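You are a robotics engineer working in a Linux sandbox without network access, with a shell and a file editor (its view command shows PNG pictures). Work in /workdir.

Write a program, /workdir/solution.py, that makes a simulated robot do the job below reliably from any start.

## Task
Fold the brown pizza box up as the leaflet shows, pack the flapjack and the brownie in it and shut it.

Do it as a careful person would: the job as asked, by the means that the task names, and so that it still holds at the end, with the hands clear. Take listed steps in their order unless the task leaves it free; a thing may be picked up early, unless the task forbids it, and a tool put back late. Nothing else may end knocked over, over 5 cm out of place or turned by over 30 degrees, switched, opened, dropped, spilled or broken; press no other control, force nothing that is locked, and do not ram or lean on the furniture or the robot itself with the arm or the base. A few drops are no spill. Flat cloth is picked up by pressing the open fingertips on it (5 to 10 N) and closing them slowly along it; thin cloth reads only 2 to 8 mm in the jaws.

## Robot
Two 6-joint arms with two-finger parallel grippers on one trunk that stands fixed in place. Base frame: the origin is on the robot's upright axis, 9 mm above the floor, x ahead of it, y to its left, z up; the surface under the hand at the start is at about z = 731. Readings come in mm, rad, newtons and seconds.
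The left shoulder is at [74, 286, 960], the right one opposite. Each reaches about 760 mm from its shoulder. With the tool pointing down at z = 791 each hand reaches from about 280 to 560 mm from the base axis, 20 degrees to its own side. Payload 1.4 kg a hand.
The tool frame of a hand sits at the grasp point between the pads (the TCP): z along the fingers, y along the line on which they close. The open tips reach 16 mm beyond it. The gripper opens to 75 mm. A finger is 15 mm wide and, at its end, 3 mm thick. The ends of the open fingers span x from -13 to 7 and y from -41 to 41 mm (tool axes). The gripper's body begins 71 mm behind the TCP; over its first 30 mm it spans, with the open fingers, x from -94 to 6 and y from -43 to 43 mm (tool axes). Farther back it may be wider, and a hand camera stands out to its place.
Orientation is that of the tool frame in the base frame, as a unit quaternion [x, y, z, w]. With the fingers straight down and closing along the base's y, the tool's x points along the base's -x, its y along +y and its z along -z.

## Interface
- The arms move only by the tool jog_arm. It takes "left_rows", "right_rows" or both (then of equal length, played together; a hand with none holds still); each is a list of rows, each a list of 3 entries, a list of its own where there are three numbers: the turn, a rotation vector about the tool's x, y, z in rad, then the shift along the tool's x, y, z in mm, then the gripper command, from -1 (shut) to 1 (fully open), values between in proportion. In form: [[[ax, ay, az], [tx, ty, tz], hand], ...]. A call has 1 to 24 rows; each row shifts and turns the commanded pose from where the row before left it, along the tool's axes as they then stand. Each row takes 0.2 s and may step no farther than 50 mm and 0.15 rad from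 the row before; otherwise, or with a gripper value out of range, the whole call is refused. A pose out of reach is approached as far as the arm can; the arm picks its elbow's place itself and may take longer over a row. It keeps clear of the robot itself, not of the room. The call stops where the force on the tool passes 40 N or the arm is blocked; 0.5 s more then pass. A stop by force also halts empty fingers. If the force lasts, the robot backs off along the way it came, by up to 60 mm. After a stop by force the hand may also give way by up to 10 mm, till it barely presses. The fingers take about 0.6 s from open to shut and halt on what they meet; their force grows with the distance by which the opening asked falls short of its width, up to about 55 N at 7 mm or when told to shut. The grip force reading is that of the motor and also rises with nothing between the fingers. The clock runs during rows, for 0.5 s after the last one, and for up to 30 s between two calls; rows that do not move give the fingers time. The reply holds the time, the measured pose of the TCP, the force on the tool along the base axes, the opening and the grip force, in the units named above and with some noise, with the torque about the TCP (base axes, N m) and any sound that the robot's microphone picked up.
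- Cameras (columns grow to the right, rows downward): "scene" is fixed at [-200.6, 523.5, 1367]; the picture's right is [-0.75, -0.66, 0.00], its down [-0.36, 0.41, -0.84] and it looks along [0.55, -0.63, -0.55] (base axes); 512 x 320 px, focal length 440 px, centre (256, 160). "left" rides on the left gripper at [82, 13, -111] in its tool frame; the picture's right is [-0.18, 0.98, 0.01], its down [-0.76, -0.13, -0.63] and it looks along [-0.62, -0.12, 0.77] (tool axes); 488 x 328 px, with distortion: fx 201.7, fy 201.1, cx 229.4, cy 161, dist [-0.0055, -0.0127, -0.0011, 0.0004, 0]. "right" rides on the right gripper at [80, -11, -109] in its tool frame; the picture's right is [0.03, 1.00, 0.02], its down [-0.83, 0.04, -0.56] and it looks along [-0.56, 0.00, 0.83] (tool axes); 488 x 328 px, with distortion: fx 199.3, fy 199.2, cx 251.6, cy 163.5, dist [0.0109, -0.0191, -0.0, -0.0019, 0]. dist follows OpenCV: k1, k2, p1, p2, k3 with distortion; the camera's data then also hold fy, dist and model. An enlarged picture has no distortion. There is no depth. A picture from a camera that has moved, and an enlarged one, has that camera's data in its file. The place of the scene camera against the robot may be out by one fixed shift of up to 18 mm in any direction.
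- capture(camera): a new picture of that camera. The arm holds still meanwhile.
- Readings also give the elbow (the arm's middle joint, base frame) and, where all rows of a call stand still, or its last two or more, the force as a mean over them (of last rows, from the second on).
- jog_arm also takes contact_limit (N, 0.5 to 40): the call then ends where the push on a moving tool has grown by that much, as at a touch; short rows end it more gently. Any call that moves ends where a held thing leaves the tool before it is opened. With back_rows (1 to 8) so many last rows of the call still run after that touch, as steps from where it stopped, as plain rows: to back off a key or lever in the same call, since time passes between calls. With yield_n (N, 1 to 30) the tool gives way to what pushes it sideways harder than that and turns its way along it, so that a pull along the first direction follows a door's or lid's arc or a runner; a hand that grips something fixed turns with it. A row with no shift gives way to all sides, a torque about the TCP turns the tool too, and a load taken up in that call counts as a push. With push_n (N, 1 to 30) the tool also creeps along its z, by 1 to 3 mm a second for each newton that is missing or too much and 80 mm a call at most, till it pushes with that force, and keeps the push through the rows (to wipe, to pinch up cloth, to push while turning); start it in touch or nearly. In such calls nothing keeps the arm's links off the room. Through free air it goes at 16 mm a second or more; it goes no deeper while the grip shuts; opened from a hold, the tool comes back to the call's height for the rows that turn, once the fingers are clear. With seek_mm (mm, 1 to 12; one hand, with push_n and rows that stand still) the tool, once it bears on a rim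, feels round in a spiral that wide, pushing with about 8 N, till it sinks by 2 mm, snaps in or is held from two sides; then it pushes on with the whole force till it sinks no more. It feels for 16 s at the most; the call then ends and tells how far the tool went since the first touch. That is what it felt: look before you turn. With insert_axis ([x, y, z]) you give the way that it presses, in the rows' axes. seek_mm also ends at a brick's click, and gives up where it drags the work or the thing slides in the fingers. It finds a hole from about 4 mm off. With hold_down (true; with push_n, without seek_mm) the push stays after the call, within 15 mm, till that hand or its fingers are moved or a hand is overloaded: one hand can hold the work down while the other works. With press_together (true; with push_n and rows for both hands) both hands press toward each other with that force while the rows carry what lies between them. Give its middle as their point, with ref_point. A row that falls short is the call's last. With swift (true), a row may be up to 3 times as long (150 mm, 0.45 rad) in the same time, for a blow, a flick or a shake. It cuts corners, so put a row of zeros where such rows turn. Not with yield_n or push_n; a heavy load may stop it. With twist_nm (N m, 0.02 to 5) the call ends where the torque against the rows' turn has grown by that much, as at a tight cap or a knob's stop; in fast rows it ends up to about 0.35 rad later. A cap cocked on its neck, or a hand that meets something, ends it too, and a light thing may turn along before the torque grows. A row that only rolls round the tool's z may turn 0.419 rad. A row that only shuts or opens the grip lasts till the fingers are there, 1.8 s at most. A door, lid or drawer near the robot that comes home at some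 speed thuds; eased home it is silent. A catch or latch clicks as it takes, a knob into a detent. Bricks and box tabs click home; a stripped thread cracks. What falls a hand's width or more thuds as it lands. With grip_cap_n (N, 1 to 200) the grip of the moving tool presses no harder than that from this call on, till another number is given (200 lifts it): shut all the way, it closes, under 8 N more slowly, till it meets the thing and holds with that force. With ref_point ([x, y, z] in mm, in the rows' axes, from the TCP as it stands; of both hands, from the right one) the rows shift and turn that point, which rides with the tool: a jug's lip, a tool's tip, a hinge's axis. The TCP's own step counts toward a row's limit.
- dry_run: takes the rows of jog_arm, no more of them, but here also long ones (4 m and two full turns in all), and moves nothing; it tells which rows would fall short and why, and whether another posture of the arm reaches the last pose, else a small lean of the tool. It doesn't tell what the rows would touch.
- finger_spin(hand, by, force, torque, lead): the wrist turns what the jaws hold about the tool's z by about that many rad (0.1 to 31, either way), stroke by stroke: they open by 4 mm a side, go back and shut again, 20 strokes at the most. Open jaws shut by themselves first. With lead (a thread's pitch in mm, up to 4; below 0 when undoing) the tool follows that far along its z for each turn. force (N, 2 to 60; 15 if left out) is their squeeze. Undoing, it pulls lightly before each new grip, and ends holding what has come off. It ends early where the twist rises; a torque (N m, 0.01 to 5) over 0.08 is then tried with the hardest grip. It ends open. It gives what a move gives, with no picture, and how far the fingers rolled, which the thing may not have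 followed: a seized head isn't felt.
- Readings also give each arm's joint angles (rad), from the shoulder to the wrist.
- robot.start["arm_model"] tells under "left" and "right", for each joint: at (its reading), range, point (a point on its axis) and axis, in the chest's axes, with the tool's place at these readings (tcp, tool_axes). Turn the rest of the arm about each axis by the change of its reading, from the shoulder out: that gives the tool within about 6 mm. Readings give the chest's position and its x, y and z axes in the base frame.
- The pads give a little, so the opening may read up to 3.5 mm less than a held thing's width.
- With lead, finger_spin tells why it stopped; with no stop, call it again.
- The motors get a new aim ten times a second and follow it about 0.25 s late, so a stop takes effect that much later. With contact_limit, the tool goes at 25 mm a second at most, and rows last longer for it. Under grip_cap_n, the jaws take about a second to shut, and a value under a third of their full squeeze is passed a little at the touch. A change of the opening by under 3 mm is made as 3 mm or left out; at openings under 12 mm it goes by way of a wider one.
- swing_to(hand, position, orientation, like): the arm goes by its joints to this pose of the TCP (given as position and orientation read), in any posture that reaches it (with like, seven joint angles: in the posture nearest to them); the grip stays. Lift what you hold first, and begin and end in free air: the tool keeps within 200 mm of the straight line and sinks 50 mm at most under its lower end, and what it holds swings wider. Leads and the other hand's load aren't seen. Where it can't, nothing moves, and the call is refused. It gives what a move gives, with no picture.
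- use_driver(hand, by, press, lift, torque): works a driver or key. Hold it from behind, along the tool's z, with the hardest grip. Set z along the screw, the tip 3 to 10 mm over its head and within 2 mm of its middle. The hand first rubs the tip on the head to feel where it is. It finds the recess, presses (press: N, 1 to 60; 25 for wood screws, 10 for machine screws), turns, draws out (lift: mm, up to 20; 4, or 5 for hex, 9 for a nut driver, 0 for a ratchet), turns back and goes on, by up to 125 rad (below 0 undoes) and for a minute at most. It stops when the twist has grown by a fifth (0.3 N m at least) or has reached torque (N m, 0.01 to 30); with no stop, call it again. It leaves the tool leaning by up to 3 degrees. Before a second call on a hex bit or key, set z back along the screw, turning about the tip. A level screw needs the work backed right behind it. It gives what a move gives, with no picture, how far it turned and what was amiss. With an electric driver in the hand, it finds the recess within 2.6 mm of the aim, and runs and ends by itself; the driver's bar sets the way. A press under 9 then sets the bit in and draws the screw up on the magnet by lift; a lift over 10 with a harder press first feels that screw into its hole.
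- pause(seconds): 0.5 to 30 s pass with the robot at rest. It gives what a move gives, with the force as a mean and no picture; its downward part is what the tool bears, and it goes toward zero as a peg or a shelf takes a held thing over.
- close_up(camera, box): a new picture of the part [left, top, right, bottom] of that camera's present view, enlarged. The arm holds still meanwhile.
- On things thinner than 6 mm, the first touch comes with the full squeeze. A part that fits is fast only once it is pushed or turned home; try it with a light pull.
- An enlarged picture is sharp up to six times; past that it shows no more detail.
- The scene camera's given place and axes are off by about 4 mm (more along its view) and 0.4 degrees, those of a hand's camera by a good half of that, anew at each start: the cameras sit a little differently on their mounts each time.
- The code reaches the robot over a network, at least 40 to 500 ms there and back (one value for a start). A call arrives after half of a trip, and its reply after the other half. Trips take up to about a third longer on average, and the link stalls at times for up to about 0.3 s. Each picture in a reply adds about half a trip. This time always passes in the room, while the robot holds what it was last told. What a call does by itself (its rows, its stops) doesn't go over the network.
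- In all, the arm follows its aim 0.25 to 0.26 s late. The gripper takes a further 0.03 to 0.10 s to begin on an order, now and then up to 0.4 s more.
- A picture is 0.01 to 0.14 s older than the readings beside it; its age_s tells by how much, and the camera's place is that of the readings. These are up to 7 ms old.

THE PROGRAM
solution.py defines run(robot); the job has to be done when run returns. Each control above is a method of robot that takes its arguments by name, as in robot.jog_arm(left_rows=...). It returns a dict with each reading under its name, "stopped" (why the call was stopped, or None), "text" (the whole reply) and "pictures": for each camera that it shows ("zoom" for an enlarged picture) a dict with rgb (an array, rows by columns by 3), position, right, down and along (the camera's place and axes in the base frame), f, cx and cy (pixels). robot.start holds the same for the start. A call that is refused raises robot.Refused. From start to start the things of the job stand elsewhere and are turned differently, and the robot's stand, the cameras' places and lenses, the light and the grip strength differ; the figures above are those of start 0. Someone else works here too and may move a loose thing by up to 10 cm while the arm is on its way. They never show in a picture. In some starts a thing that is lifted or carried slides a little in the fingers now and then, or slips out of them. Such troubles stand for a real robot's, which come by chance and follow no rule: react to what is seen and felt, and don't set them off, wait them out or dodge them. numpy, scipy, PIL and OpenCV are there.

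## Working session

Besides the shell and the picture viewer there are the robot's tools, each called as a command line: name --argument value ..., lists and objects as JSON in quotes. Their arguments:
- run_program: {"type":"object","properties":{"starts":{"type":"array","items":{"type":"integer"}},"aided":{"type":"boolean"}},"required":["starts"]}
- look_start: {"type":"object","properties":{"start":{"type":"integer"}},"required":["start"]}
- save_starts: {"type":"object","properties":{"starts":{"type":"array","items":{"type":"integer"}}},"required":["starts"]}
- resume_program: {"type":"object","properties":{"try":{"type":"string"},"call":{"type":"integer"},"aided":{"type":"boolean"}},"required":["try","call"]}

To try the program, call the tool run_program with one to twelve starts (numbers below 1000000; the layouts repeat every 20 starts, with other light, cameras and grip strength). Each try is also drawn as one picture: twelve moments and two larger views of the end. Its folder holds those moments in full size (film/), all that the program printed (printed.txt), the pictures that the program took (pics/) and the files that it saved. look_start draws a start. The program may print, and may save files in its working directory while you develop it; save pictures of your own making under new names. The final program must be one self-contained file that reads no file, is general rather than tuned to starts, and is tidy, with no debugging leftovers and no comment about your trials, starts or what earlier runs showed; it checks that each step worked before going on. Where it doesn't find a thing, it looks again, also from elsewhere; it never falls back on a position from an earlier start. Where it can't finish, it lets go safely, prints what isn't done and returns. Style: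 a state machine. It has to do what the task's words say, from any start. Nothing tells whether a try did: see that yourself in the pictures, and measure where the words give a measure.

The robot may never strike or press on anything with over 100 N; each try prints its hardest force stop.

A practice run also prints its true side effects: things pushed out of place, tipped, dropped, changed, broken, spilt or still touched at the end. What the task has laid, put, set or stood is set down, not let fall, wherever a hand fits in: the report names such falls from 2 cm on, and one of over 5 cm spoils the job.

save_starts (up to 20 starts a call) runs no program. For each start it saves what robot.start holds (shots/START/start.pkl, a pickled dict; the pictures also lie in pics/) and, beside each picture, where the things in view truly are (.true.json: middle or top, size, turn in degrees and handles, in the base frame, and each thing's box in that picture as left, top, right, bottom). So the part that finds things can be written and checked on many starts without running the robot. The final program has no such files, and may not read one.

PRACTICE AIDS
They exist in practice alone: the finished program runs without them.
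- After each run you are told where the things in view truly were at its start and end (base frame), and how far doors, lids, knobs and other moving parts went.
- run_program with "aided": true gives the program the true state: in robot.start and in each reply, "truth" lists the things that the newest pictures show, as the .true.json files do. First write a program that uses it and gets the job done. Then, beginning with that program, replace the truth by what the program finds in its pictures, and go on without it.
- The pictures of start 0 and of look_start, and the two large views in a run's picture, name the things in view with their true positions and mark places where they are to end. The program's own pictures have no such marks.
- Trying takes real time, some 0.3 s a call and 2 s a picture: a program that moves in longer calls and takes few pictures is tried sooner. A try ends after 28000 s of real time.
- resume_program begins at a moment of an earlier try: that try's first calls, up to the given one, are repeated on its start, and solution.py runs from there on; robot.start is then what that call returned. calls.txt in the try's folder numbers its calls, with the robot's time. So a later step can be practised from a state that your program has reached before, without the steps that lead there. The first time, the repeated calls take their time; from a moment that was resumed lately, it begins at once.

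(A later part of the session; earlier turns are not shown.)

```bash
cd /workdir && cat dev/fold.py
```

```text
from look import *  #DEV

CREASE_MOMENT = 200.0       # N mm that it takes to bend a long crease
TILTS = (0, 10, -10, 20, -20, 30, -30, 40, -40)
FRONT = ("front", "top", "inner")
WALL = SIDE_END - SIDE_U
SHUT = 1.0
HEEL = np.array([-94.0, 0.0, -71.0])        # the corner of the gripper's body


def depth_of(name):
    _, point, direction, outline = PANELS[name]
    return np.sort((np.array(outline) - point) @ direction)[-5 if name == "inner" else -1]


def sprung_back(angle):
    """About where a crease comes to rest after it was bent so far."""
    return 0.57 * (angle - 8)


def on_panel(radius, angle):
    """Place (outward from the crease, above the table) on the outer face of a panel at this angle."""
    return polar(radius, angle) + CARD / 2 * np.array([sin(angle), 1 - cos(angle)])


class Stance:
    """A way for a hand to stand astride a crease that lies on the table, with an outer and an inner finger."""

    def __init__(self, rig, name, along=0, tilt=0, facing=1, lean=0):
        self.rig, self.name, self.along, self.tilt, self.facing, self.lean = rig, name, along, tilt, facing, lean

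    def __repr__(self): return str((self.name, self.along, self.tilt, self.facing, self.lean))  #DEV

    def axes(self):
        """Outward, up and along the crease, from the table under it."""
        _, point, direction, _ = PANELS[self.name]
        out = np.array([*direction, 0.0])
        along = np.cross(out, UP)
        return self.rig.box() @ frame(np.c_[out, UP, along], np.r_[point, 0] + self.along * np.abs(along))

    def finger(self, width, which=1):
        """The lower inner corner of the outer (1) or inner (-1) fingertip, in the hand's axes."""
        return TIP + [-5 * np.sign(self.tilt * self.facing), which * self.facing * width / 2, 0]

    def way(self, place, lean, width, push=(0, 0), which=1, opening=None, step=5.0, touch=None):
        """That fingertip at a place (outward, up), the hand's top leaning outward by some degrees."""
        axes, at = self.axes(), self.finger(width, which)
        y, z = self.facing * np.array([cos(lean), -sin(lean), 0]), -np.array([sin(lean), cos(lean), 0])
        R = np.c_[np.cross(y, z), y, z] @ turn([0, np.radians(self.tilt) * self.facing, 0])
        return Way(axes @ frame(R, np.r_[place, 0] - R @ at), width if opening is None else opening,
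                   axes[:3, :2] @ push, step, at, touch)

    def leading(self, place, push=(0, 0), step=5.0, width=SHUT):
        """The back of the inner fingertip at a place."""
        return self.way(place + np.array([2.5, 0]), self.lean, width, push, -1, step=step)

    def swing_axes(self, angle):
        """Onward, toward the crease and along it, for a panel at this angle."""
        return self.axes()[:3, :3] @ turn([0, 0, np.radians(angle + 90)])

    def on_edge(self, shape, bite):
        """The place that lies a bite past the inner wall's edge, for these angles of the three front creases."""
        T = inverse(self.axes()) @ self.rig.box() @ panel_frames(dict(zip(FRONT, shape)))["inner"]
        return apply(T, (0, INNER_END, 0))[:2] - polar(bite, max(90 - self.lean, sum(shape)))


def stances(rig, name, alongs=(0,), leans=(0,)):
    return [Stance(rig, name, along, tilt, facing, lean)
            for tilt, lean, along, facing in product(TILTS, leans, alongs, (1, -1))]


def pressing_pose(rig, place, heading, tilt, facing, height=CARD):
    """Both open fingertips on a place of the blank, the hand's top tilted toward a heading."""
    back = np.array([cos(heading), sin(heading), 0])
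    z = -cos(tilt) * UP - sin(tilt) * back
    y = facing * np.cross(UP, back)
    R = np.c_[np.cross(y, z), y, z]
    return rig.box() @ frame(R, np.r_[place, height] - R @ (TIP - [4 * facing * (tilt > 0), 0, 0]))


def pressing_options(arm, places):
    sign = 1 if arm.side == "left" else -1
    return [(place, sign * heading, tilt, facing) for tilt, place, heading, facing
            in product((0, 15, 30, 38, 45), places, (90, 115, 65, 140, 40, 180), (1, -1))]


def press_down(rig, arm, way):
    rig.go(arm, Way(frame(origin=12 * UP) @ way.pose, step=15), Way(way.pose, step=4),
           Way(way.pose, push=-4 * UP, step=2), Way(way.pose, push=way.push[:3], step=8))


def take_stand(rig, arm, plan, options, places, force, angles=None):
    """Brings the working hand over its first waypoint and has the other one press the box down at one of the
    places, out of the way of the panels at these angles. Gives the option that was chosen."""
    def hold(option):
        return [Way(pressing_pose(rig, *option), 50, -force * UP, touch=()), Way(pressing_pose(rig, *option, 85), 50)]

    holder = rig.other(arm)
    with rig.supposing(angles or {}):
        option, holding = rig.choose_both(arm, plan, options, hold, pressing_options(holder, places))
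    approach(rig, arm, plan(option)[0])
    rig.hover(holder, hold(holding)[0], first=False)
    press_down(rig, holder, hold(holding)[0])
    return option


def drag_box(rig, arm, to):
    """Slides the box toward a place (x, y, yaw) with the open fingertips pressed on its floor."""
    def plan(option):
        shift = lying(*to, TABLE) @ inverse(rig.box())
        pose, above = pressing_pose(rig, *option), pressing_pose(rig, *option, 85)
        return [Way(pose, FULL_OPEN, -18 * UP, touch=()), Way(shift @ pose, FULL_OPEN, -18 * UP, on_box=True),
                Way(above, FULL_OPEN), Way(shift @ above, FULL_OPEN, on_box=True)]

    option = rig.choose(arm, plan, pressing_options(arm, [(0, -40), (0, 0), (40, -40)]))
    approach(rig, arm, plan(option)[0])
    first, last = plan(option)[:2]
    press_down(rig, arm, first)
    before, path = arm.pose(), last.pose[:3, 3] - first.pose[:3, 3] + (1e-3, 0, 0)
    shares = np.linspace(0, 1, int(np.linalg.norm(path) / 35) + 2)[1:]
    axes = np.c_[unit(path), np.cross(UP, unit(path)), UP]
    rig.follow(arm, [Way(blend(first.pose, last.pose, share), step=5) for share in shares], [axes] * len(shares),
               (0, -5, -18), (16, 5, -18), (5, 0, -18), 3)
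    moved = arm.pose() @ inverse(before) @ rig.box()
    rig.box_moved(5, 0.05, [*moved[:2, 3], np.arctan2(moved[1, 0], moved[0, 0])])
    rig.lift_off(arm)


def pry_up(rig, arm, name, grip):
    """Lifts a flat panel's edge off the table: the inner finger holds the blank down, the outer one pinches
    the edge, and the hand rolls about the inner one."""
    depth, load = depth_of(name), (-5, -26)
    foot = (depth + 6 - FULL_OPEN, CARD)

    def rolled(stance, angle, span):
        reach = on_panel(depth, angle) - (depth - span, CARD)
        lean = -np.degrees(np.arctan2(reach[1], reach[0]))
        return stance.way(foot, lean, np.linalg.norm(reach), load, -1, opening=50, step=4.5)

    def plan(stance):
        return [stance.way(foot, 3, FULL_OPEN, (0, load[1]), -1, step=8, touch=()), rolled(stance, 45, 69),
                stance.way((foot[0], 85), 3, FULL_OPEN, which=-1)]

    stance = rig.choose(arm, plan, stances(rig, name, (0,) if name == "inner" else (0, -25, 25)))
    approach(rig, arm, plan(stance)[0])
    rig.expect({name: 20})
    rig.go(arm, stance.way((foot[0], 10), 4, FULL_OPEN, which=-1, step=12))
    rig.trim(arm)
    rig.go(arm, stance.way(foot, 3, FULL_OPEN, which=-1, step=3), plan(stance)[0])
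    rig.go(arm, stance.way(foot, 2.5, 69, load, -1, opening=50, step=100), rest=5, grip_cap_n=grip)
    span, caught = arm.width, arm.width > 60
    debug("pry", name, grip, span)  #DEV
    ways = [rolled(stance, angle, span) for angle in (15, 30, 45, 45)] if caught else []
    lean = -25 if caught else 2
    rig.go(arm, *ways, stance.way(foot, lean, span - 5, (0, -4), -1, opening=50, step=12),
           stance.way((foot[0], 8), lean, FULL_OPEN, which=-1))
    rig.lift_off(arm)


def bend_over(rig, arm, name, alongs, holds, to_angle, dwell):
    """Pushes a panel whose edge is off the table round its crease and keeps it there for some seconds,
    while the other hand holds the blank."""
    depth, begin, width = depth_of(name), rig.angles[name], 45
    bite = min(depth * sin(begin), 14)

    def at(stance, angle, push=0.0):
        place = on_panel(depth, angle) - (0, bite) if angle < 80 else on_panel(depth - 13, angle)
        return stance.way(place, stance.lean, width, polar(push, angle + 90))

    def behind(stance, height):
        return stance.way((depth * cos(begin) + 7, height), stance.lean, width, step=12)

    def plan(stance):
        return [behind(stance, 85), at(stance, begin, 6), at(stance, 90, 8), at(stance, to_angle, 14)]

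    stance = take_stand(rig, arm, plan, stances(rig, name, alongs, (12, 5)), holds, 18)
    rig.expect({name: max(sprung_back(to_angle), begin + 5)})
    low = depth * sin(begin) - bite
    rig.go(arm, behind(stance, low + 6))
    rig.trim(arm, 1.5)
    rig.go(arm, stance.way((depth * cos(begin) + 2, low), stance.lean, width, (0, -2 * (low < 2))))
    angles = np.linspace(to_angle, begin + 8, max(int((to_angle - begin) / 16), 0) + 1)[::-1]
    rig.follow(arm, [at(stance, angle) for angle in angles], map(stance.swing_axes, angles),
               (3, 0, -2), (20, 4, 2), (CREASE_MOMENT / depth, 3 * (begin < 50), 0))
    debug("bent", name, watch(rig))  #DEV
    rig.wait(dwell)
    rig.go(arm, *[at(stance, angle) for angle in np.linspace(to_angle, 0.48 * to_angle + 8, 4)])
    rig.lift_off(arm)
    rig.lift_off(rig.other(arm))


def ear_way(rig, name, angle, heading, tilt, lift=0.0):
    """Shut fingertips against the outer face of an ear that stands on its side wall."""
    _, (u, v), (_, end), _ = PANELS[name]
    T = panel_frames({**rig.angles, name: angle})[name]
    tip = apply(T, [np.sign(u) * (SIDE_U + 27), v + end * 36, -5])
    z = -cos(tilt) * UP - sin(tilt) * np.array([0, end, 0])
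    y = unit(np.cross(z, [cos(heading), sin(heading), 0]))
    R = np.c_[np.cross(y, z), y, z]
    return Way(rig.box() @ frame(R, tip + lift * UP - R @ (TIP + [3, 0, 0])), SHUT, step=7)


def tuck_ear(rig, arm, name, to_angle):
    """Swings an ear into the box while the other hand holds it."""
    angles = [*np.linspace(rig.angles[name] - 20, to_angle, 9), to_angle - 25, to_angle - 50]

    def plan(option):
        return [ear_way(rig, name, angles[0], *option, 55)] + [ear_way(rig, name, a, *option) for a in angles[:9:4]]

    outward = 0 if name.endswith("+") else 180
    options = [(outward + off, tilt) for tilt in (0, 15, 25) for off in (0, 30, -30, 60, -60, 90, -90, 135, -135, 180)]
    option = take_stand(rig, arm, plan, options, [(0, -55 * PANELS[name][2][1])], 12)
    rig.expect({name: sprung_back(to_angle)})
    ways = [ear_way(rig, name, angle, *option) for angle in angles]
    rig.go(arm, *ways[:9], grip_cap_n=200)
    rig.trim(arm, 3)
    debug("ear", name, watch(rig))  #DEV
    rig.go(arm, *ways[9:])
    rig.lift_off(arm)
    rig.lift_off(rig.other(arm))


def front_shape(rig):
    return [rig.angles[name] for name in FRONT]


def rolling(stance, shape):
    """The inner finger on the inner wall, and the outer one clear behind the front wall."""
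    place = stance.on_edge(shape, 10)
    return stance.leading(place, width=max((12 - place[0]) / cos(stance.lean), SHUT))


def heeled(stance):
    """Both walls pinched near one end, the hand tilted so that its heel lies on their ridge."""
    return Way(Stance(stance.rig, "front", stance.along, 27).way((1.5, 12), 0, 10).pose, 9, step=3, on_box=True)


def stand_before_front(rig, locking=False):
    def plan(stance):
        ways = [stance.leading((110, 85)), stance.leading(stance.on_edge(shape, 0) + (10, 0)),
                rolling(stance, (60, 20, 20)), rolling(stance, (95, 40, 40))]
        return ways + [rolling(stance, (88, 52, 104)), stance.way((2, 17), 0, 18), heeled(stance)] * locking

    shape = front_shape(rig)
    options = stances(rig, "front", leans=(24,))
    if locking:
        options = [Stance(rig, "front", along, tilt, 1, 24) for tilt, along in product((0, 7, -7), (-55, -45, -62))]
    return take_stand(rig, rig.left, plan, options, [(0, -45), (-25, -45), (0, -125)], 16, dict.fromkeys(FRONT, 90))


def lift_front(rig):
    """Takes the inner wall's edge, which is just off the table, and lifts the whole front by it."""
    arm, stance = rig.left, stand_before_front(rig)
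    edge = stance.on_edge(front_shape(rig), 0)[0]
    rig.expect({"front": 16, "top": 5, "inner": rig.angles["inner"]})
    rig.go(arm, stance.leading((edge + 10, 8), step=12), grip_cap_n=200)
    rig.trim(arm, 1.5)
    rig.go(arm, stance.leading((edge + 3, 1), (0, -2)), stance.leading((edge + 1, 1), (-3, 0)))
    angles = (10, 20, 30, 40, 50)
    rig.follow(arm, [stance.leading(polar(edge - 1 - angle / 12, angle)) for angle in angles],
               map(stance.swing_axes, angles), (1, 0, -2), (8, 3, 2), (2, 2, 0))
    rig.go(arm, stance.leading(polar(100, 30)), stance.leading((115, 30)))
    rig.lift_off(arm)
    rig.lift_off(rig.right)


def raise_front(rig):
    """Pushes the front wall upright by the inner wall, and curls the two creases on top of it."""
    arm, stance = rig.left, stand_before_front(rig)
    touch = stance.on_edge(front_shape(rig), 11)
    shapes = [(25, 8, 18), (42, 8, 18), (60, 8, 18), (78, 8, 18), (94, 10, 20), (99, 24, 26), (100, 38, 34)]
    shapes = [shape for shape in shapes if shape[0] > min(rig.angles["front"] + 5, 90)]
    rig.expect({"front": 58, "top": 20, "inner": 22})
    rig.go(arm, stance.leading(touch + (8, 0), step=12), grip_cap_n=200)
    rig.trim(arm, 1.5)
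    rig.go(arm, stance.leading(touch, (-1.5, 0)))
    rig.follow(arm, [stance.leading(stance.on_edge(shape, 11)) for shape in shapes],
               [stance.swing_axes(sum(shape)) for shape in shapes], (1, -3, -2), (9, 1.5, 2), (2, 1, 0))
    rig.go(arm, stance.leading((0, 88)), stance.leading((50, 80)), stance.leading((70, 95)))
    rig.lift_off(arm, 120)
    rig.lift_off(rig.right)


def roll_and_lock(rig):
    """Rolls the inner wall down over the ears, pinches both walls together, and presses on their ridge with the
    gripper's heel till the tabs click into their slots. Gives whether they did."""
    arm, stance = rig.left, stand_before_front(rig, True)
    touch = stance.on_edge(front_shape(rig), 10)
    shapes = [(70, 26, 26), (78, 33, 35), (81, 39, 46), (82, 44, 58), (83, 46, 74), (85, 48, 89), (88, 52, 104)]
    shapes = [shape for shape in shapes if sum(shape) > min(sum(front_shape(rig)), 200)]
    rig.expect({"front": 62, "top": 30, "inner": 55})
    rig.go(arm, stance.leading(touch + (10, 4), step=12), grip_cap_n=200)
    rig.trim(arm, 1.5)
    rolled = rig.follow(arm, [rolling(stance, shape) for shape in shapes],
                        [stance.swing_axes(sum(shape)) for shape in shapes], (1, 0, -2), (20, 2.5, 2), (3, 0.5, 0))
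    rig.heard = ""
    if rolled == len(shapes):
        rig.go(arm, stance.way((6, 17), 8, 22, (0, -1), step=3))
        rig.go(arm, stance.way((1.5, 15), 0, 10, (-1, 0), opening=9), rest=4)
        tell(rig, 'pinched', arm)  #DEV
        rig.lift_off(rig.right)
        rig.go(arm, heeled(stance))
        for force in range(5, 36, 5):
            if "click" not in rig.heard:
                rig.go(arm, Way(heeled(stance).pose, 9, -min(force, 32) * UP, 5, HEEL), rest=2)
                tell(rig, 'F %d' % force, arm)  #DEV
        rig.go(arm, heeled(stance), stance.way((1.5, 15), 0, 10, opening=9), stance.way((8, 20), 0, 24), rest=3)
    else:
        rig.go(arm, *[rolling(stance, shape) for shape in shapes[rolled::-1]], stance.leading(touch + (15, 10)))
    rig.lift_off(arm, 115)
    rig.lift_off(rig.right)
    return "click" in rig.heard


def lid_end(rig, radius=LID_V - FLAP_V, lid=None):
    """A place on the lid, from the back wall's foot."""
    back = rig.angles["back"]
    return polar(WALL, back) + polar(radius, back + (rig.angles["lid"] if lid is None else lid))


def lift_lid(rig):
    """Swings the flat lid up by the overhang of its flap, so that its end stays off the table."""
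    radius = LID_V - FLAP_V + 0.45 * depth_of("flap") * cos(rig.angles["flap"])

    def plan(stance):
        return ([stance.leading((250, 85), step=12), stance.leading((250, 9), step=12), stance.leading((WALL + radius + 4, 8))]
                + [stance.leading(lid_end(rig, radius, lid), step=10) for lid in (7, 18, 30, 42, 54, 64)])

    stance = take_stand(rig, rig.right, plan, stances(rig, "back", leans=(54, 46)), [(0, 12)], 14)
    ways = plan(stance)
    rig.expect({"lid": 20, "back": 0})
    rig.go(rig.right, ways[1], grip_cap_n=200)
    rig.trim(rig.right, 1.5)
    rig.go(rig.right, *ways[2:])
    debug("lid", watch(rig))  #DEV
    rig.go(rig.right, *ways[-2:3:-1], stance.leading((250, 60), step=10), ways[0])
    rig.lift_off(rig.left)


def raise_back(rig):
    """Reaches under the lid with shut fingers, wedges them under its crease and pushes the back wall upright."""
    arm, begin = rig.right, rig.angles["back"]

    def plan(stance):
        return [stance.leading((255, 85)), stance.leading((235, 14)), stance.leading((50, 5)),
                stance.leading(on_panel(40, 92), (-8, 0))]

    stance = take_stand(rig, arm, plan, stances(rig, "back", leans=(54, 50)), [(0, 12), (0, 40)], 22, {"back": 90, "lid": 3})
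    rig.expect({"back": 33, "lid": 22})
    under = [(WALL, 0) + polar(*place) for place in ((147, 5), (145, 25), (135, 45), (110, 62), (25, 62))]
    rig.go(arm, stance.leading((250, 14), step=15), *[stance.leading(place, step=14) for place in under], grip_cap_n=200)
    if begin < 8:
        rig.trim(arm, 1.5)
        rig.go(arm, stance.way((56, 0), stance.lean, SHUT, (0, -3)), stance.way((51, 0), stance.lean, SHUT, (-6, -2), step=4))
    angles = [angle for angle in (10, 22, 36, 50, 64, 78, 92) if angle > min(begin, 60)]
    rig.follow(arm, [stance.leading(polar(50, a) + (0, 3) if a < 30 else on_panel(44, a)) for a in angles],
               map(stance.swing_axes, angles), (2, 1, -2), (11, 6, 2), (4, 6, 0))
    rig.wait(10)
    rig.go(arm, stance.leading(polar(44, 60), step=8), stance.leading((70, 35), step=12), stance.leading((215, 80), step=20))
    rig.lift_off(rig.left)


def shut_lid(rig):
    """The right hand pushes the back wall upright with one finger and lays the lid over with the other. The left
    one backs the box meanwhile, then pushes the flap in behind the front wall, and the lid is pressed home."""
    left, right = rig.arms
    behind = max(lid_end(rig)[0] + 45, 110)

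    def backing(stance):
        return [stance.leading((16, 85)), stance.leading((16, 32), step=12), stance.way((20, 56), 12, SHUT)]

    def closing(stance):
        return [stance.way((behind, 85), 50, 30), stance.way((behind, 30), stance.lean, 30, step=14),
                stance.way((2, 36), stance.lean, FULL_OPEN), stance.way((2, 36), 10, FULL_OPEN, (-6, -10))]

    def laid_over(lean, push):
        way = back.way((1, 37), lean, FULL_OPEN, push)
        return Way(way.pose, FULL_OPEN, way.push[:3], 5, back.finger(FULL_OPEN, -1))

    with rig.supposing({"back": 90, "lid": 90}):
        front, back = rig.choose_both(left, backing, stances(rig, "front", leans=(38,)),
                                      closing, stances(rig, "back", leans=(66, 58)))
    approach(rig, left, backing(front)[0])
    rig.travel(right, right.joints_for(closing(back)[0].pose), 30)
    rig.expect({"back": 88, "lid": 93, "flap": 85})
    rig.go(left, backing(front)[1], grip_cap_n=200)
    rig.trim(left, 2)
    rig.go(left, front.leading((1, 32), (-1, 0)))
    rig.go(right, closing(back)[1], back.way((110, 30), back.lean, 30, step=12),
           *[back.way((out, 30), back.lean, FULL_OPEN, step=8) for out in (110, 45)], grip_cap_n=200)
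    rig.go(right, *[back.way(on_panel(37, a), back.lean, FULL_OPEN, polar(a / 18, a + 90), step=3) for a in (55, 70, 82, 92)])
    tell(rig, 'upright', right)  #DEV
    rig.go(right, *[back.way((1, 37), lean, FULL_OPEN, (-6, 0), step=4) for lean in (48, 34, 20)], rest=3)
    rig.go(right, back.way((1, 37), 20, FULL_OPEN, (-1, 0)))
    tell(rig, 'eased', right)  #DEV
    rig.go(left, front.leading((18, 36)))
    front.lean = 12
    rig.go(left, front.leading((22, 56)))
    rig.trim(left, 1.5)
    snap(rig, (0, 40, 50), 200)  #DEV
    rig.follow(left, [front.leading((out, 56)) for out in (8, 0, -6, -11)], [front.swing_axes(90)] * 4,
               (0, -1, -2), (8, 1, 2), (1, 0, 0), 2.5)
    tell(rig, 'pushed', left)  #DEV
    snap(rig, (0, 40, 50), 200)  #DEV
    for lean, force in ((16, 2), (13, 5)):
        rig.go(right, laid_over(lean, (-3, -force)))
    tell(rig, 'pressed', right)  #DEV
    rig.go(left, front.leading((-8, 56)), front.leading((15, 58)))
    for force in (5, 8):
        rig.go(right, laid_over(8, (-1, -force)))
    tell(rig, 'home', right)  #DEV
    rig.go(right, back.way((1, 37), 8, FULL_OPEN), back.way((12, 45), 8, FULL_OPEN))
    rig.lift_off(right, 110)
    rig.lift_off(left, 110)
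```

```bash
cd /workdir && cat dev/job.py dev/look.py
```

```text
from fold import *  #DEV
from pack import *  #DEV
from collections import Counter

PRY_GRIPS = (17, 20, 14, 18, 22, 16)
MOST_TURNS = 16

# Where the middle of the box's floor has to lie (x, y, yaw in degrees: least, most) for both hands to have room.
ZONES = {"walls": ((370, -225, -1), (398, -120, 12)), "lid": ((360, -100, -1), (382, -50, 9))}
# For each panel that is bent over: where along it the hand may work, and where the other one may hold the blank.
GRIPS = {
    "side+": ((-30, -55), [(-45, 60)]),
    "side-": ((-30, -55), [(25, 60), (0, 75)]),
    "wing+": ((25, 0), [(-45, -195), (-45, -175)]),
    "wing-": ((25, 0, -20), [(35, -180), (15, -170)]),
    "flap": ((0, 25), [(-35, -200), (-35, -185)]),
}


class Job:
    """The state machine. A state goes by what was last measured: it gives True if its step is done, and otherwise
    makes one stroke toward that and measures again."""

    def __init__(self, robot):
        self.rig = Rig(robot)
        self.board, self.nearest, self.strokes = None, None, Counter()
        self.state, self.turns, self.upset = 0, 0, False

    STATES = (
        ("survey", "find the box and the board"),
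        ("sides", "fold up the sides"),
        ("ears", "fold in the ears"),
        ("front_wall", "fold up the front wall"),
        ("inner_wall", "roll in the inner wall and lock its tabs"),
        ("lid_edges", "fold up the lid's wings and flap"),
        ("back_wall", "fold up the back wall"),
        ("pack", "pack the flapjack and the brownie"),
        ("shut", "shut the lid"),
    )

    def run(self):
        while self.state < len(self.STATES) and self.turns < MOST_TURNS:
            self.turns += 1
            turn_begins(self)  #DEV
            try:
                if self.upset:
                    self.recover()
                if getattr(self, self.STATES[self.state][0])():
                    self.state, self.turns = self.state + 1, 0
                    stage_done(self)  #DEV
            except (Trouble, self.rig.robot.Refused) as trouble:
                troubled(trouble)  #DEV
                print("While trying to %s: %s" % (self.STATES[self.state][1], trouble))
                self.upset = True
        self.finish()

    def recover(self):
        for arm in self.rig.arms:
            self.rig.back_out(arm)
        if self.board is not None:
            inspect(self.rig, self.rig.right)
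        self.upset = False

    def finish(self):
        for move, arm in product((self.rig.back_out, self.rig.park)[not self.upset:], self.rig.arms):
            try:
                move(arm)
            except (Trouble, self.rig.robot.Refused) as trouble:
                print("While clearing the hands: %s" % trouble)
        undone = [words for _, words in self.STATES[self.state:]]
        print("Not done: %s." % "; ".join(undone) if undone else "The box is folded, packed and shut.")

    # Helpers of the states

    def count(self, *stroke):
        """How often this stroke has been made before."""
        self.strokes[stroke] += 1
        return self.strokes[stroke] - 1

    def in_place(self, zone):
        """Gives whether the box lies in a zone, and else drags it there; but never up to the board, and never
        with its floor much nearer to the table's edge than the blank lay."""
        rig, (low, high) = self.rig, np.array(ZONES[zone]) * [1, 1, np.pi / 180]
        inset = np.array([12, 12, 0.08])
        reach = 1.1 * max(apply(T, [(*corner, 0) for corner in PANELS[name][3]])[:, 1].max()
                          for name, T in panel_frames(rig.angles).items())
        low[0] = max(low[0], self.nearest + 55)
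        high[0] = max(high[0], low[0] + 2 * inset[0])
        high[1] = min(high[1], self.board[:, 1].min() - reach)
        low[1] = min(low[1], high[1] - 2 * inset[1])
        place = rig.places[-1]
        if (np.clip(place, low, high) == place).all() or self.count("drag", zone) > 4:
            return True
        drag_box(rig, rig.right, np.clip(place, low + inset, high - inset))
        inspect(rig, rig.right)
        return False

    def stands(self, name, least, angles, dwells, zone):
        """Gives whether a panel rests at least this steeply, and else bends it, farther and longer each time."""
        rig, bends = self.rig, self.strokes["bend", name]
        if rig.angles[name] >= least - 2 * max(bends - 1, 0):
            return True
        if self.in_place(zone):
            if rig.angles[name] < 13:
                self.pry(name)
            else:
                nth = min(bends, len(angles) - 1)
                bend_over(rig, rig.right, name, *GRIPS[name], angles[nth], dwells[nth])
                inspect(rig, rig.right)
                self.strokes["bend", name] += rig.angles[name] > 0.6 * least
        return False

    def pry(self, name):
        pry_up(self.rig, self.rig.right, name, PRY_GRIPS[self.count("pry", name) % len(PRY_GRIPS)])
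        inspect(self.rig, self.rig.right)

    # States

    def survey(self):
        rig = self.rig
        find_box(rig)
        calibrate(rig, rig.right)
        calibrate(rig, rig.left)
        self.board = find_board(rig)
        self.nearest = apply(rig.box(), [(-SIDE_END, v, 0) for v in (-EAR_V, EAR_V)])[:, 0].min()
        return True

    def sides(self):
        return all(self.stands(name, 76, (147, 150), (60, 150), "walls") for name in ("side+", "side-"))

    def ears(self):
        rig = self.rig
        for arm, name in ((rig.right, "back ear+"), (rig.right, "back ear-"), (rig.left, "front ear+"), (rig.left, "front ear-")):
            if rig.angles[name] < 66:
                if self.in_place("walls"):
                    tuck_ear(rig, arm, name, min(145 + 8 * self.count("tuck", name), 161))
                    inspect(rig, arm)
                return False
        return True

    def front_wall(self):
        rig = self.rig
        if rig.angles["front"] > 45:
            return True
        if self.in_place("walls"):
            height = Stance(rig, "front").on_edge(front_shape(rig), 0)[1]
            if height < 6.5:
                self.pry("inner")
            else:
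                (lift_front if height < 24 else raise_front)(rig)
                inspect(rig, rig.left)
        return False

    def inner_wall(self):
        rig = self.rig
        if rig.rigid:
            return True
        if self.in_place("lid"):
            if roll_and_lock(rig):
                rig.angles.update(LOCKED)
                rig.former, rig.rigid = {}, tuple(LOCKED)
            inspect(rig, rig.left)
        return False

    def lid_edges(self):
        return (all(self.stands(name, 88, (163, 168), (10, 60), "lid") for name in ("wing+", "wing-"))
                and self.stands("flap", 50, (120, 132, 144), (0, 0, 0), "lid"))

    def back_wall(self):
        rig = self.rig
        if rig.angles["back"] > 22:
            return True
        if self.in_place("lid"):
            (lift_lid if lid_end(rig)[1] < 30 else raise_back)(rig)
            inspect(rig, rig.left)
        return False

    def pack(self):
        rig = self.rig
        if not self.strokes["pack",] and not self.in_place("lid"):
            return False
        self.count("pack")
        bars = find_bars(rig, self.board)
        loose = [bar for bar in bars if not any(lies_in(rig, bar, slot) for slot in SLOTS)]
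        if not loose:
            return True
        pack_bar(rig, loose[0], next(slot for slot in SLOTS if not any(lies_in(rig, bar, slot) for bar in bars)))
        inspect(rig, rig.left)
        return False

    def shut(self):
        rig = self.rig
        if rig.angles["back"] > 78 and abs(rig.angles["back"] + rig.angles["lid"] - 182) < 6:
            return True
        shut_lid(rig)
        rig.wait(5)
        inspect(rig, rig.left)
        return False


LOCKED = dict.fromkeys(FRONT + ("side+", "side-", "front ear+", "front ear-"), 90.0)


def run(robot):
    Job(robot).run()
from rig import *  #DEV

DOWNWARD = np.diag([1.0, -1.0, -1.0])
SIGHT = np.array([-0.3, 0.0, 0.954])        # from a hand's camera into the free part of its picture
BOARD = 10.0
APEXES = np.array([[5.2, -38.6, 15.0], [5.2, 38.6, 15.0]])


def take_picture(rig, arm):
    return prepare(rig.robot.capture(camera=arm.side)["pictures"][arm.side])


def viewpoints(rig, arm, target, distance, slants=(0, 20)):
    """Joint angles at which a hand has room and sees a point, the upright ones first."""
    parked = arm_spheres(rig.other(arm), PARKED, FULL_OPEN)
    inward = unit((arm.chain.points[0] - target) * [1, 1, 0])
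    for lean, slant, heading in product((0, 20, 40), slants, sorted(range(0, 360, 30), key=lambda h: abs(h - 180))):
        R = (turn(np.radians(lean) * np.cross(UP, inward)) @ turn([0, 0, np.radians(heading)])
             @ turn([0, np.radians(slant), 0]) @ DOWNWARD)
        q = arm.joints_for(frame(R, target - R @ (arm.lens[:3, 3] + distance * SIGHT)))
        if max((R @ SIGHT)[2], R[2, 2]) < -0.72 and arm.chain.margin(q) > 0.15:
            spheres = arm_spheres(arm, q, FULL_OPEN)
            if not rig.cramp(spheres) and sphere_gap(spheres, parked) > 70:
                yield q


def view(rig, arm, q):
    """A picture from these joint angles, with the other arm out of the way."""
    rig.park(rig.other(arm))
    rig.travel(arm, q)
    return take_picture(rig, arm)


def overviews(rig, arm, spots, distance):
    """Pictures from high above some places on the table."""
    for spot in spots:
        q = next(viewpoints(rig, arm, np.array([*spot, TABLE]), distance, (0, -15)), None)
        if q is not None:
            yield view(rig, arm, q)


def find_box(rig):
    """Searches the whole work place for the box as far as it has been folded."""
    for arm, spots in ((rig.right, [(340, -210), (400, -120), (330, -330)]), (rig.left, [(350, 0)])):
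        for picture in overviews(rig, arm, spots, 400):
            camera = arm.pose() @ arm.lens
            known = [name for name in PANELS if name not in carried_by(rig.former)]
            ends = folded(visible_lines(rig.angles, np.array([-100, -60, 380.0]), known), rig.angles)
            places = search(picture, camera, ends[::1 + len(ends) // 100] + TABLE * UP, np.arange(200, 560, 8.0),
                            np.arange(-370, 60, 8.0), np.radians(np.arange(-64, 65, 2.0)), 6)
            rig.box_moved(6, 0.03, places[0])
            rig.box_moved(3, 0.01, max(places, key=lambda at: (rig.measure(arm, picture, at)[0].match - 0.3).sum()))
            if rig.take_in(arm, picture):
                return
    raise Trouble("the box is not to be seen")


def clarity(rig, arm, q):
    """How well the angles of the creases that were worked on would show from these joint angles."""
    eye = (inverse(rig.box()) @ arm.corrected(q) @ arm.lens)[:3, 3]
    pieces = visible_lines(rig.angles, eye, carried_by(rig.former))
    rays = unit(folded(pieces, rig.angles) - eye)
    sideways = unit(np.cross(rays[:, 0], rays[:, 1]))
    slopes = np.array([np.einsum("nj,nkj->n", sideways, unit(folded(pieces, {**rig.angles, name: rig.angles[name] + 1}) - eye))
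                       for name in rig.former])
    return np.linalg.slogdet(np.eye(len(slopes)) + 1e6 * slopes @ slopes.T)[1] / len(slopes)


def inspect(rig, arm):
    """Measures where the box now is, and the angles of the creases that were worked on."""
    rig.box_moved(5, 0.035)
    frames = panel_frames(rig.angles)
    middles = [apply(frames[name], [*np.mean(PANELS[name][3], 0), 0]) for name in rig.former or ["floor"]]
    target = apply(rig.box(), 0.8 * np.mean(middles, 0))
    views = list(viewpoints(rig, arm, target, 250))
    worth = [(clarity(rig, arm, q) if rig.former else 0) - 0.3 * np.abs(q - arm.q).max() for q in views]
    tried = []
    for q in (views[i] for i in np.argsort(worth)[::-1]):
        if len(tried) < 3 and all(np.abs(q - other).max() > 0.6 for other in tried):
            tried.append(q)
            if rig.take_in(arm, view(rig, arm, q)):
                return
    find_box(rig)


def approach(rig, arm, way):
    """Takes a hand over a waypoint, and makes sure from there that the box still is where it was."""
    was = rig.box()
    rig.hover(arm, way)
    if not rig.take_in(arm, take_picture(rig, arm)):
        inspect(rig, arm)
        if np.abs(twist(inverse(was) @ rig.box()) * [0, 0, 150, 1, 1, 0]).max() > 8:
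            raise Trouble("the box has been moved")
        rig.hover(arm, way)


def fingertip_picture(rig, arm):
    whole = rig.robot.start["pictures"][arm.side]
    pixels = to_pixels(whole, apply(inverse(arm.lens), APEXES))
    size = np.array(whole["rgb"].shape[1::-1])
    part = np.r_[np.clip(pixels.min(0) - 22, 0, size - 40), np.clip(pixels.max(0) + 22, 40, size)]
    return rig.robot.close_up(camera=arm.side, box=part.astype(int).tolist())["pictures"]["zoom"]


def find_lens(arm, pictures):
    """The camera's place on the hand, by where enlarged pictures on different grounds show the open fingertips."""
    ys, zs = np.arange(-9, 9, 0.1), np.arange(9, -12, -0.1)
    rays = []
    for tip in APEXES:
        grid = apply(inverse(arm.mount), tip + np.stack(np.broadcast_arrays(0, ys[None], zs[:, None]), -1))
        red = np.max([cv2.remap(p["rgb"][..., 0], to_pixels(p, grid).astype(np.float32), None, cv2.INTER_LINEAR)
                      for p in pictures], 0)
        low, high = np.percentile(red[-30:], 8), np.median(red[:60])
        labels, _ = ndimage.label(red < (low + high) / 2)
        finger = labels == labels[-1, red[-1].argmin()]
        top = finger.any(1).argmax()
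        if high < 1.8 * low + 10 or not 5 < top < len(zs) - 30 or finger[top + 12].sum() > 50:
            return None
        rays.append(unit(tip + [0, ys[finger[top + 12]].mean(), zs[top]] - arm.mount[:3, 3]))
    square = [np.eye(3) - np.outer(ray, ray) for ray in rays]
    lens = np.linalg.solve(sum(square) + 0.02 * np.eye(3),
                           sum(A @ tip for A, tip in zip(square, APEXES)) + 0.02 * arm.mount[:3, 3])
    debug("lens", arm.side, lens - arm.mount[:3, 3])  #DEV
    return lens if np.linalg.norm(lens - arm.mount[:3, 3]) < 9 else None


def calibrate(rig, arm):
    """Learns an arm's errors by looking at the blank, each time from where the hand's pose is least sure."""
    def doubt(q):
        H = rig.predict(arm, q, np.zeros(6), len(rig.places) - 1)[1] * np.c_[[60, 60, 60, 1, 1, 1]]
        return np.trace(H @ rig.covariance @ H.T)

    def views(distance):
        spots = apply(rig.box(), [(0, v, 0) for v in ((70, -50, -190) if arm is rig.right else (150, 50, -60))])
        return [q for spot in spots for q in viewpoints(rig, arm, spot, distance, (-15, 10))]

    def next_view(choice):
        rig.travel(arm, choice.pop(int(np.argmax([doubt(q) for q in choice]))))

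    def look():
        if not rig.take_in(arm, take_picture(rig, arm)):
            find_box(rig)
            rig.park(rig.other(arm))

    rig.park(rig.other(arm))
    far, tips, lens = views(270), [], None
    while lens is None and len(tips) < 5:
        next_view(far)
        tips.append(fingertip_picture(rig, arm))
        look()
        lens = find_lens(arm, tips[-2:]) if len(tips) > 1 else None
    if lens is not None:
        for sight in rig.sights:
            if sight[0] is arm:
                sight[4][:] = sight[4] @ frame(origin=arm.lens[:3, 3] - lens)
        arm.lens[:3, 3] = lens
    near = views(215)
    for _ in range(4):
        next_view(near)
        look()


def find_board(rig):
    """Outline (x, y) of the board that the bars lie on."""
    xs, ys = np.arange(170, 680, 4.0), np.arange(-120, 480, 4.0)
    for picture in overviews(rig, rig.left, [(370, 160), (460, 200), (300, 250), (400, 60), (420, 330)], 400):
        red = top_view(picture, redness(picture), rig.left.pose() @ rig.left.lens, frame(origin=(TABLE + BOARD) * UP), xs, ys)
        labels, _ = ndimage.label(ndimage.binary_closing(ndimage.binary_opening(red < -0.15, iterations=2), iterations=4))
        record(rig, picture, rig.left.pose() @ rig.left.lens, kind='board')  #DEV
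        i, j = np.nonzero(labels == 1 + np.bincount(labels.ravel(), minlength=2)[1:].argmax())
        if len(i) > 500:
            return cv2.boxPoints(cv2.minAreaRect(np.c_[xs[i], ys[j]].astype(np.float32)))
    raise Trouble("the board with the bars is not to be seen")
```

```bash
cd /workdir && cat dev/dbg.py d.sh && ./d.sh 051_start3 "follow\|look\|seen" | head -70
```

```text
from truth import *  #DEV
from viz import *  #DEV
from job import *  #DEV
import pickle, os, copy, time, zlib, base64, io, traceback
np.set_printoptions(precision=1, suppress=True, linewidth=200)
_DBG={'n':0,'txt':[],'robot':None,'rec':[],'base':0,'troubles':0}
CK=None; OPT={}
def now():
    R=_DBG['robot']; return _DBG['base']+len(R.log)-1 if R else 0
def debug(*a):
    _DBG['txt'].append(' '.join(map(str,('[%d]'%now(),)+a)))
    if _DBG['robot'] is None: print(_DBG['txt'][-1])
class Log:
    def __init__(s,robot): s.r=robot; s.start=robot.start; s.Refused=robot.Refused; s.log=[('start',{},robot.start)]; s.truth=truth_of(robot.start); s.t=0
    def __getattr__(s,n):
        if n.startswith('__'): raise AttributeError(n)
        def f(**k):
            r=getattr(s.r,n)(**k); s.log.append((n,k,{**r,'pictures':{},'wall':time.time(),'cpu':time.process_time()})); s.truth=truth_of(r) or s.truth; s.t=r.get('time_s',s.t); return r
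        return f
def _strip(o):
    if isinstance(o,dict): return {k:(np.zeros_like(v) if k=='rgb' else _strip(v)) for k,v in o.items()}
    return o
class _P(pickle.Pickler):
    def persistent_id(s,o):
        if isinstance(o,Log): return 'robot'
        if isinstance(o,type) and globals().get(o.__name__) is o and o.__module__==Log.__module__: return o.__name__
class _U(pickle.Unpickler):
    def persistent_load(s,p): return _DBG['robot'] if p=='robot' else globals()[p]
def save(state,name):
    R=_DBG['robot']
    if R is None: return
    f=io.BytesIO(); _P(f).dump((state,_strip(R.start),now(),_DBG.get('B0')))
    open('%s_%d.ck'%(name,now()),'wb').write(base64.b64encode(zlib.compress(f.getvalue())))
def restore():
    R=_DBG['robot']
    if CK is None: return None
    state,start,_DBG['base'],_DBG['B0']=_U(io.BytesIO(zlib.decompress(base64.b64decode(CK)))).load()
    if R: R.start=start
    return state
class Stop(Exception): pass
def turn_begins(job):
    R=_DBG['robot']; name=job.STATES[job.state][0]
    debug('==',name,job.turns,'t=%.0f'%(R.t if R else 0))
    if job.board is not None: save(job,name)
    if job.turns>OPT.get('turns',99): raise Stop
def stage_done(job):
    snap(job.rig,(0,-60,30),300,job.STATES[job.state-1][0])
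    if job.STATES[job.state-1][0]==OPT.get('until'): raise Stop
def troubled(e):
    debug('! TROUBLE',str(e)[:200],[f.name for f in traceback.extract_tb(e.__traceback__)[1:]]); _DBG['troubles']+=1
    if _DBG['troubles']>OPT.get('troubles',6): raise Stop
def run(robot):
    robot=_DBG['robot']=Log(robot)
    try: main(robot)
    except Stop: pass
    finally:
        L=robot.log; debug('end t=%.0f wall=%.0f cpu=%.0f'%(robot.t,L[-1][2]['wall']-L[1][2]['wall'],L[-1][2]['cpu']),time.strftime('%H:%M:%S',time.gmtime(L[1][2]['wall'])))
        pickle.dump(L,open('log.pkl','wb')); open('debug.txt','w').write('\n'.join(_DBG['txt'])+'\n')
        for k in range(0,len(_DBG['rec']),16): pickle.dump(_DBG['rec'][k:k+16],open('rec%02d.pkl'%(k//16),'wb'))
def main(robot):
    job=restore() or Job(robot)
    if 'only' in OPT: job.STATES=[s for s in Job.STATES if s[0] in OPT['only'].split(',')]
    if CK: job.turns=0
    if 'do' in OPT: exec(OPT['do'])
    job.run()
def truth():
    R=_DBG['robot']; t=R.truth if R else {}
    return true_box(t) if 'floor' in t else (None,{n:x['now'] for n,x in t.items() if 'now' in x})
def record(rig,picture,*args,kind='box'):
    R=_DBG['robot']; P={k:v for k,v in picture.items() if k not in('log','free','drawn','bars')}
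    _DBG['rec'].append(dict(kind=kind,call=now(),picture=P,args=copy.deepcopy(args),truth=R.truth,box=rig.box()))
def place_of(B): return np.r_[B[:2,3],np.degrees(np.arctan2(B[1,0],B[0,0]))]
def report(rig,arm,picture,base,bent):
    B,ang=truth(); m=lambda f:'%d/%.2f'%(len(f.match),f.match.mean() if len(f.match) else 0)
    A=' '.join('%s %.0f(%.0f)'%(n,a,ang.get(n,np.nan)) for n,a in bent.angles.items() if n in rig.former or abs(a-ang.get(n,a))>4)
    debug('look' if not rig.former else 'seen',arm.side[0],m(base),'%.2f'%base.weakest,m(bent) if rig.former else '','d',np.degrees(np.linalg.norm(base.shift[:3])).round(1),np.linalg.norm(base.shift[3:]).round(1),place_of(rig.box()).round(),'' if B is None else (place_of(B)-place_of(rig.box())).round(),A)
def bar_error(rig,top):
    t=_DBG['robot'].truth; B=truth()[0]; B=_DBG['Bl']=_DBG.get('Bl') if B is None else B
    E=[]
    for n in ('flapjack','brownie'):
        if n in t and B is not None:
            d=inverse(inverse(rig.box())@top)@inverse(B)@lying(*t[n]['centre'][:2],np.radians(t[n]['yaw']),t[n]['centre'][2]+10)
            E.append((np.linalg.norm(d[:3,3]),n,np.r_[d[:3,3],(place_of(d)[2]+90)%180-90]))
    return '%s %s'%min(E)[1:] if E else ''
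def snap(rig,P,w=60,tag=''):
    if not _DBG['robot']: return
    s=rig.robot.start['pictures']['scene']; P=apply(rig.box(),P); c=apply(inverse(camera_frame(s)),P)
    x,y=to_pixels(s,c); w=w*s['f']/c[2]
    try: r=rig.robot.close_up(camera='scene',box=[max(0,int(x-w)),max(0,int(y-w*.625)),min(512,int(x+w)),min(320,int(y+w*.625))])
    except rig.robot.Refused: return
    im=r['pictures']['zoom']['rgb'][...,::-1]; im=(255*(im/255.)**.8).astype('uint8'); cv2.putText(im,'%d %s'%(now(),tag),(5,20),0,.6,(255,0,0),2); cv2.imwrite('sn%04d.jpg'%now(),im)
def tell(rig,tag='',arm=None):
    if not _DBG['robot']: return
    B,ang=truth(); o=[watch(rig)]
    if B is not None: o+=['box',(place_of(B)-place_of(rig.box())).round(),'tilt',_DBG['robot'].truth['floor'].get('tilt')]
    if arm is not None:
        I=inverse(rig.box()); o+=['tip',apply(I@arm.pose(),TIP),'err',apply(I@arm.pose(),TIP)-apply(I@arm.goal(),TIP),'F',(I[:3,:3]@arm.force).round(),'w',arm.width]
    debug(tag,*o)
def watch(rig):
    if not _DBG['robot']: return ''
    ang=truth()[1]; names=list(rig.former)
    if 'top' in names: names+=['side+','side-','front ear+','front ear-']
    if 'lid' in names: names+=['wing+','wing-']
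    return ' '.join('%.0f'%ang.get(n,np.nan) for n in names)
#!/bin/bash
# d.sh run [grep -v pattern] : debug lines
d=$(ls -d runs/*$1|tail -1)
grep -v "${2:-xxxx}" $d/debug.txt | tr -s ' ' | sed "s/'//g; s/front ear/fe/g; s/back ear/be/g; s/\[ /[/g; s/\. / /g; s/\.\]/]/g; s/ \]/]/g" | cut -c1-220
[0] == survey 1 t=0
[10] lens right [-1.4 0.2 0.1]
[30] lens left [-3 -2 1.3]
[44] == sides 1 t=125
[46] ! choose right ((0, -40), -90, 0, 1) 0.0
[57] == sides 2 t=159
[57] ! choose right ((0, -40), -90, 0, 1) 0.0
[68] == sides 3 t=178
[68] ! choose right ((0, -40), -90, 0, 1) 0.0
[75] == sides 4 t=192
[75] ! choose right ((0, -40), -90, 0, 1) 0.0
[82] == sides 5 t=206
[82] ! choose right ((0, -40), -90, 0, 1) 0.0
[89] == sides 6 t=220
[89] ! choose right (side+, 0, 0, 1, 0) 0.0
[99] pry side+ 17 62.4
[103] == sides 7 t=250
[103] ! choose right (side+, 0, 0, 1, 0) 0.0
[113] pry side+ 20 67.5
[117] == sides 8 t=281
[117] ! choose right (side+, 0, 0, 1, 0) 0.0
[127] pry side+ 14 65.0
[131] == sides 9 t=313
[131] ! choose right (side+, 0, 0, 1, 0) 0.0
[141] pry side+ 18 65.9
[145] == sides 10 t=344
[145] ! choose right (side+, 0, 0, 1, 0) 0.0
[155] pry side+ 22 63.4
[159] == sides 11 t=375
[159] ! choose right (side+, 0, 0, 1, 0) 0.0
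[169] pry side+ 16 62.1
[174] == sides 12 t=407
[174] ! choose right (side+, 0, 0, 1, 0) 0.0
[184] pry side+ 17 64.6
[188] == sides 13 t=438
[188] ! choose right (side+, 0, 0, 1, 0) 0.0
[198] pry side+ 20 64.0
[203] == sides 14 t=470
[203] ! choose right (side+, 0, 0, 1, 0) 0.0
[213] pry side+ 14 62.7
[218] == sides 15 t=502
[218] ! choose right (side+, 0, 0, 1, 0) 0.0
[228] pry side+ 18 64.0
[233] == sides 16 t=534
[233] ! choose right (side+, 0, 0, 1, 0) 0.0
[243] pry side+ 22 63.4
[250] end t=573 wall=903 cpu=23 18:45:08
```

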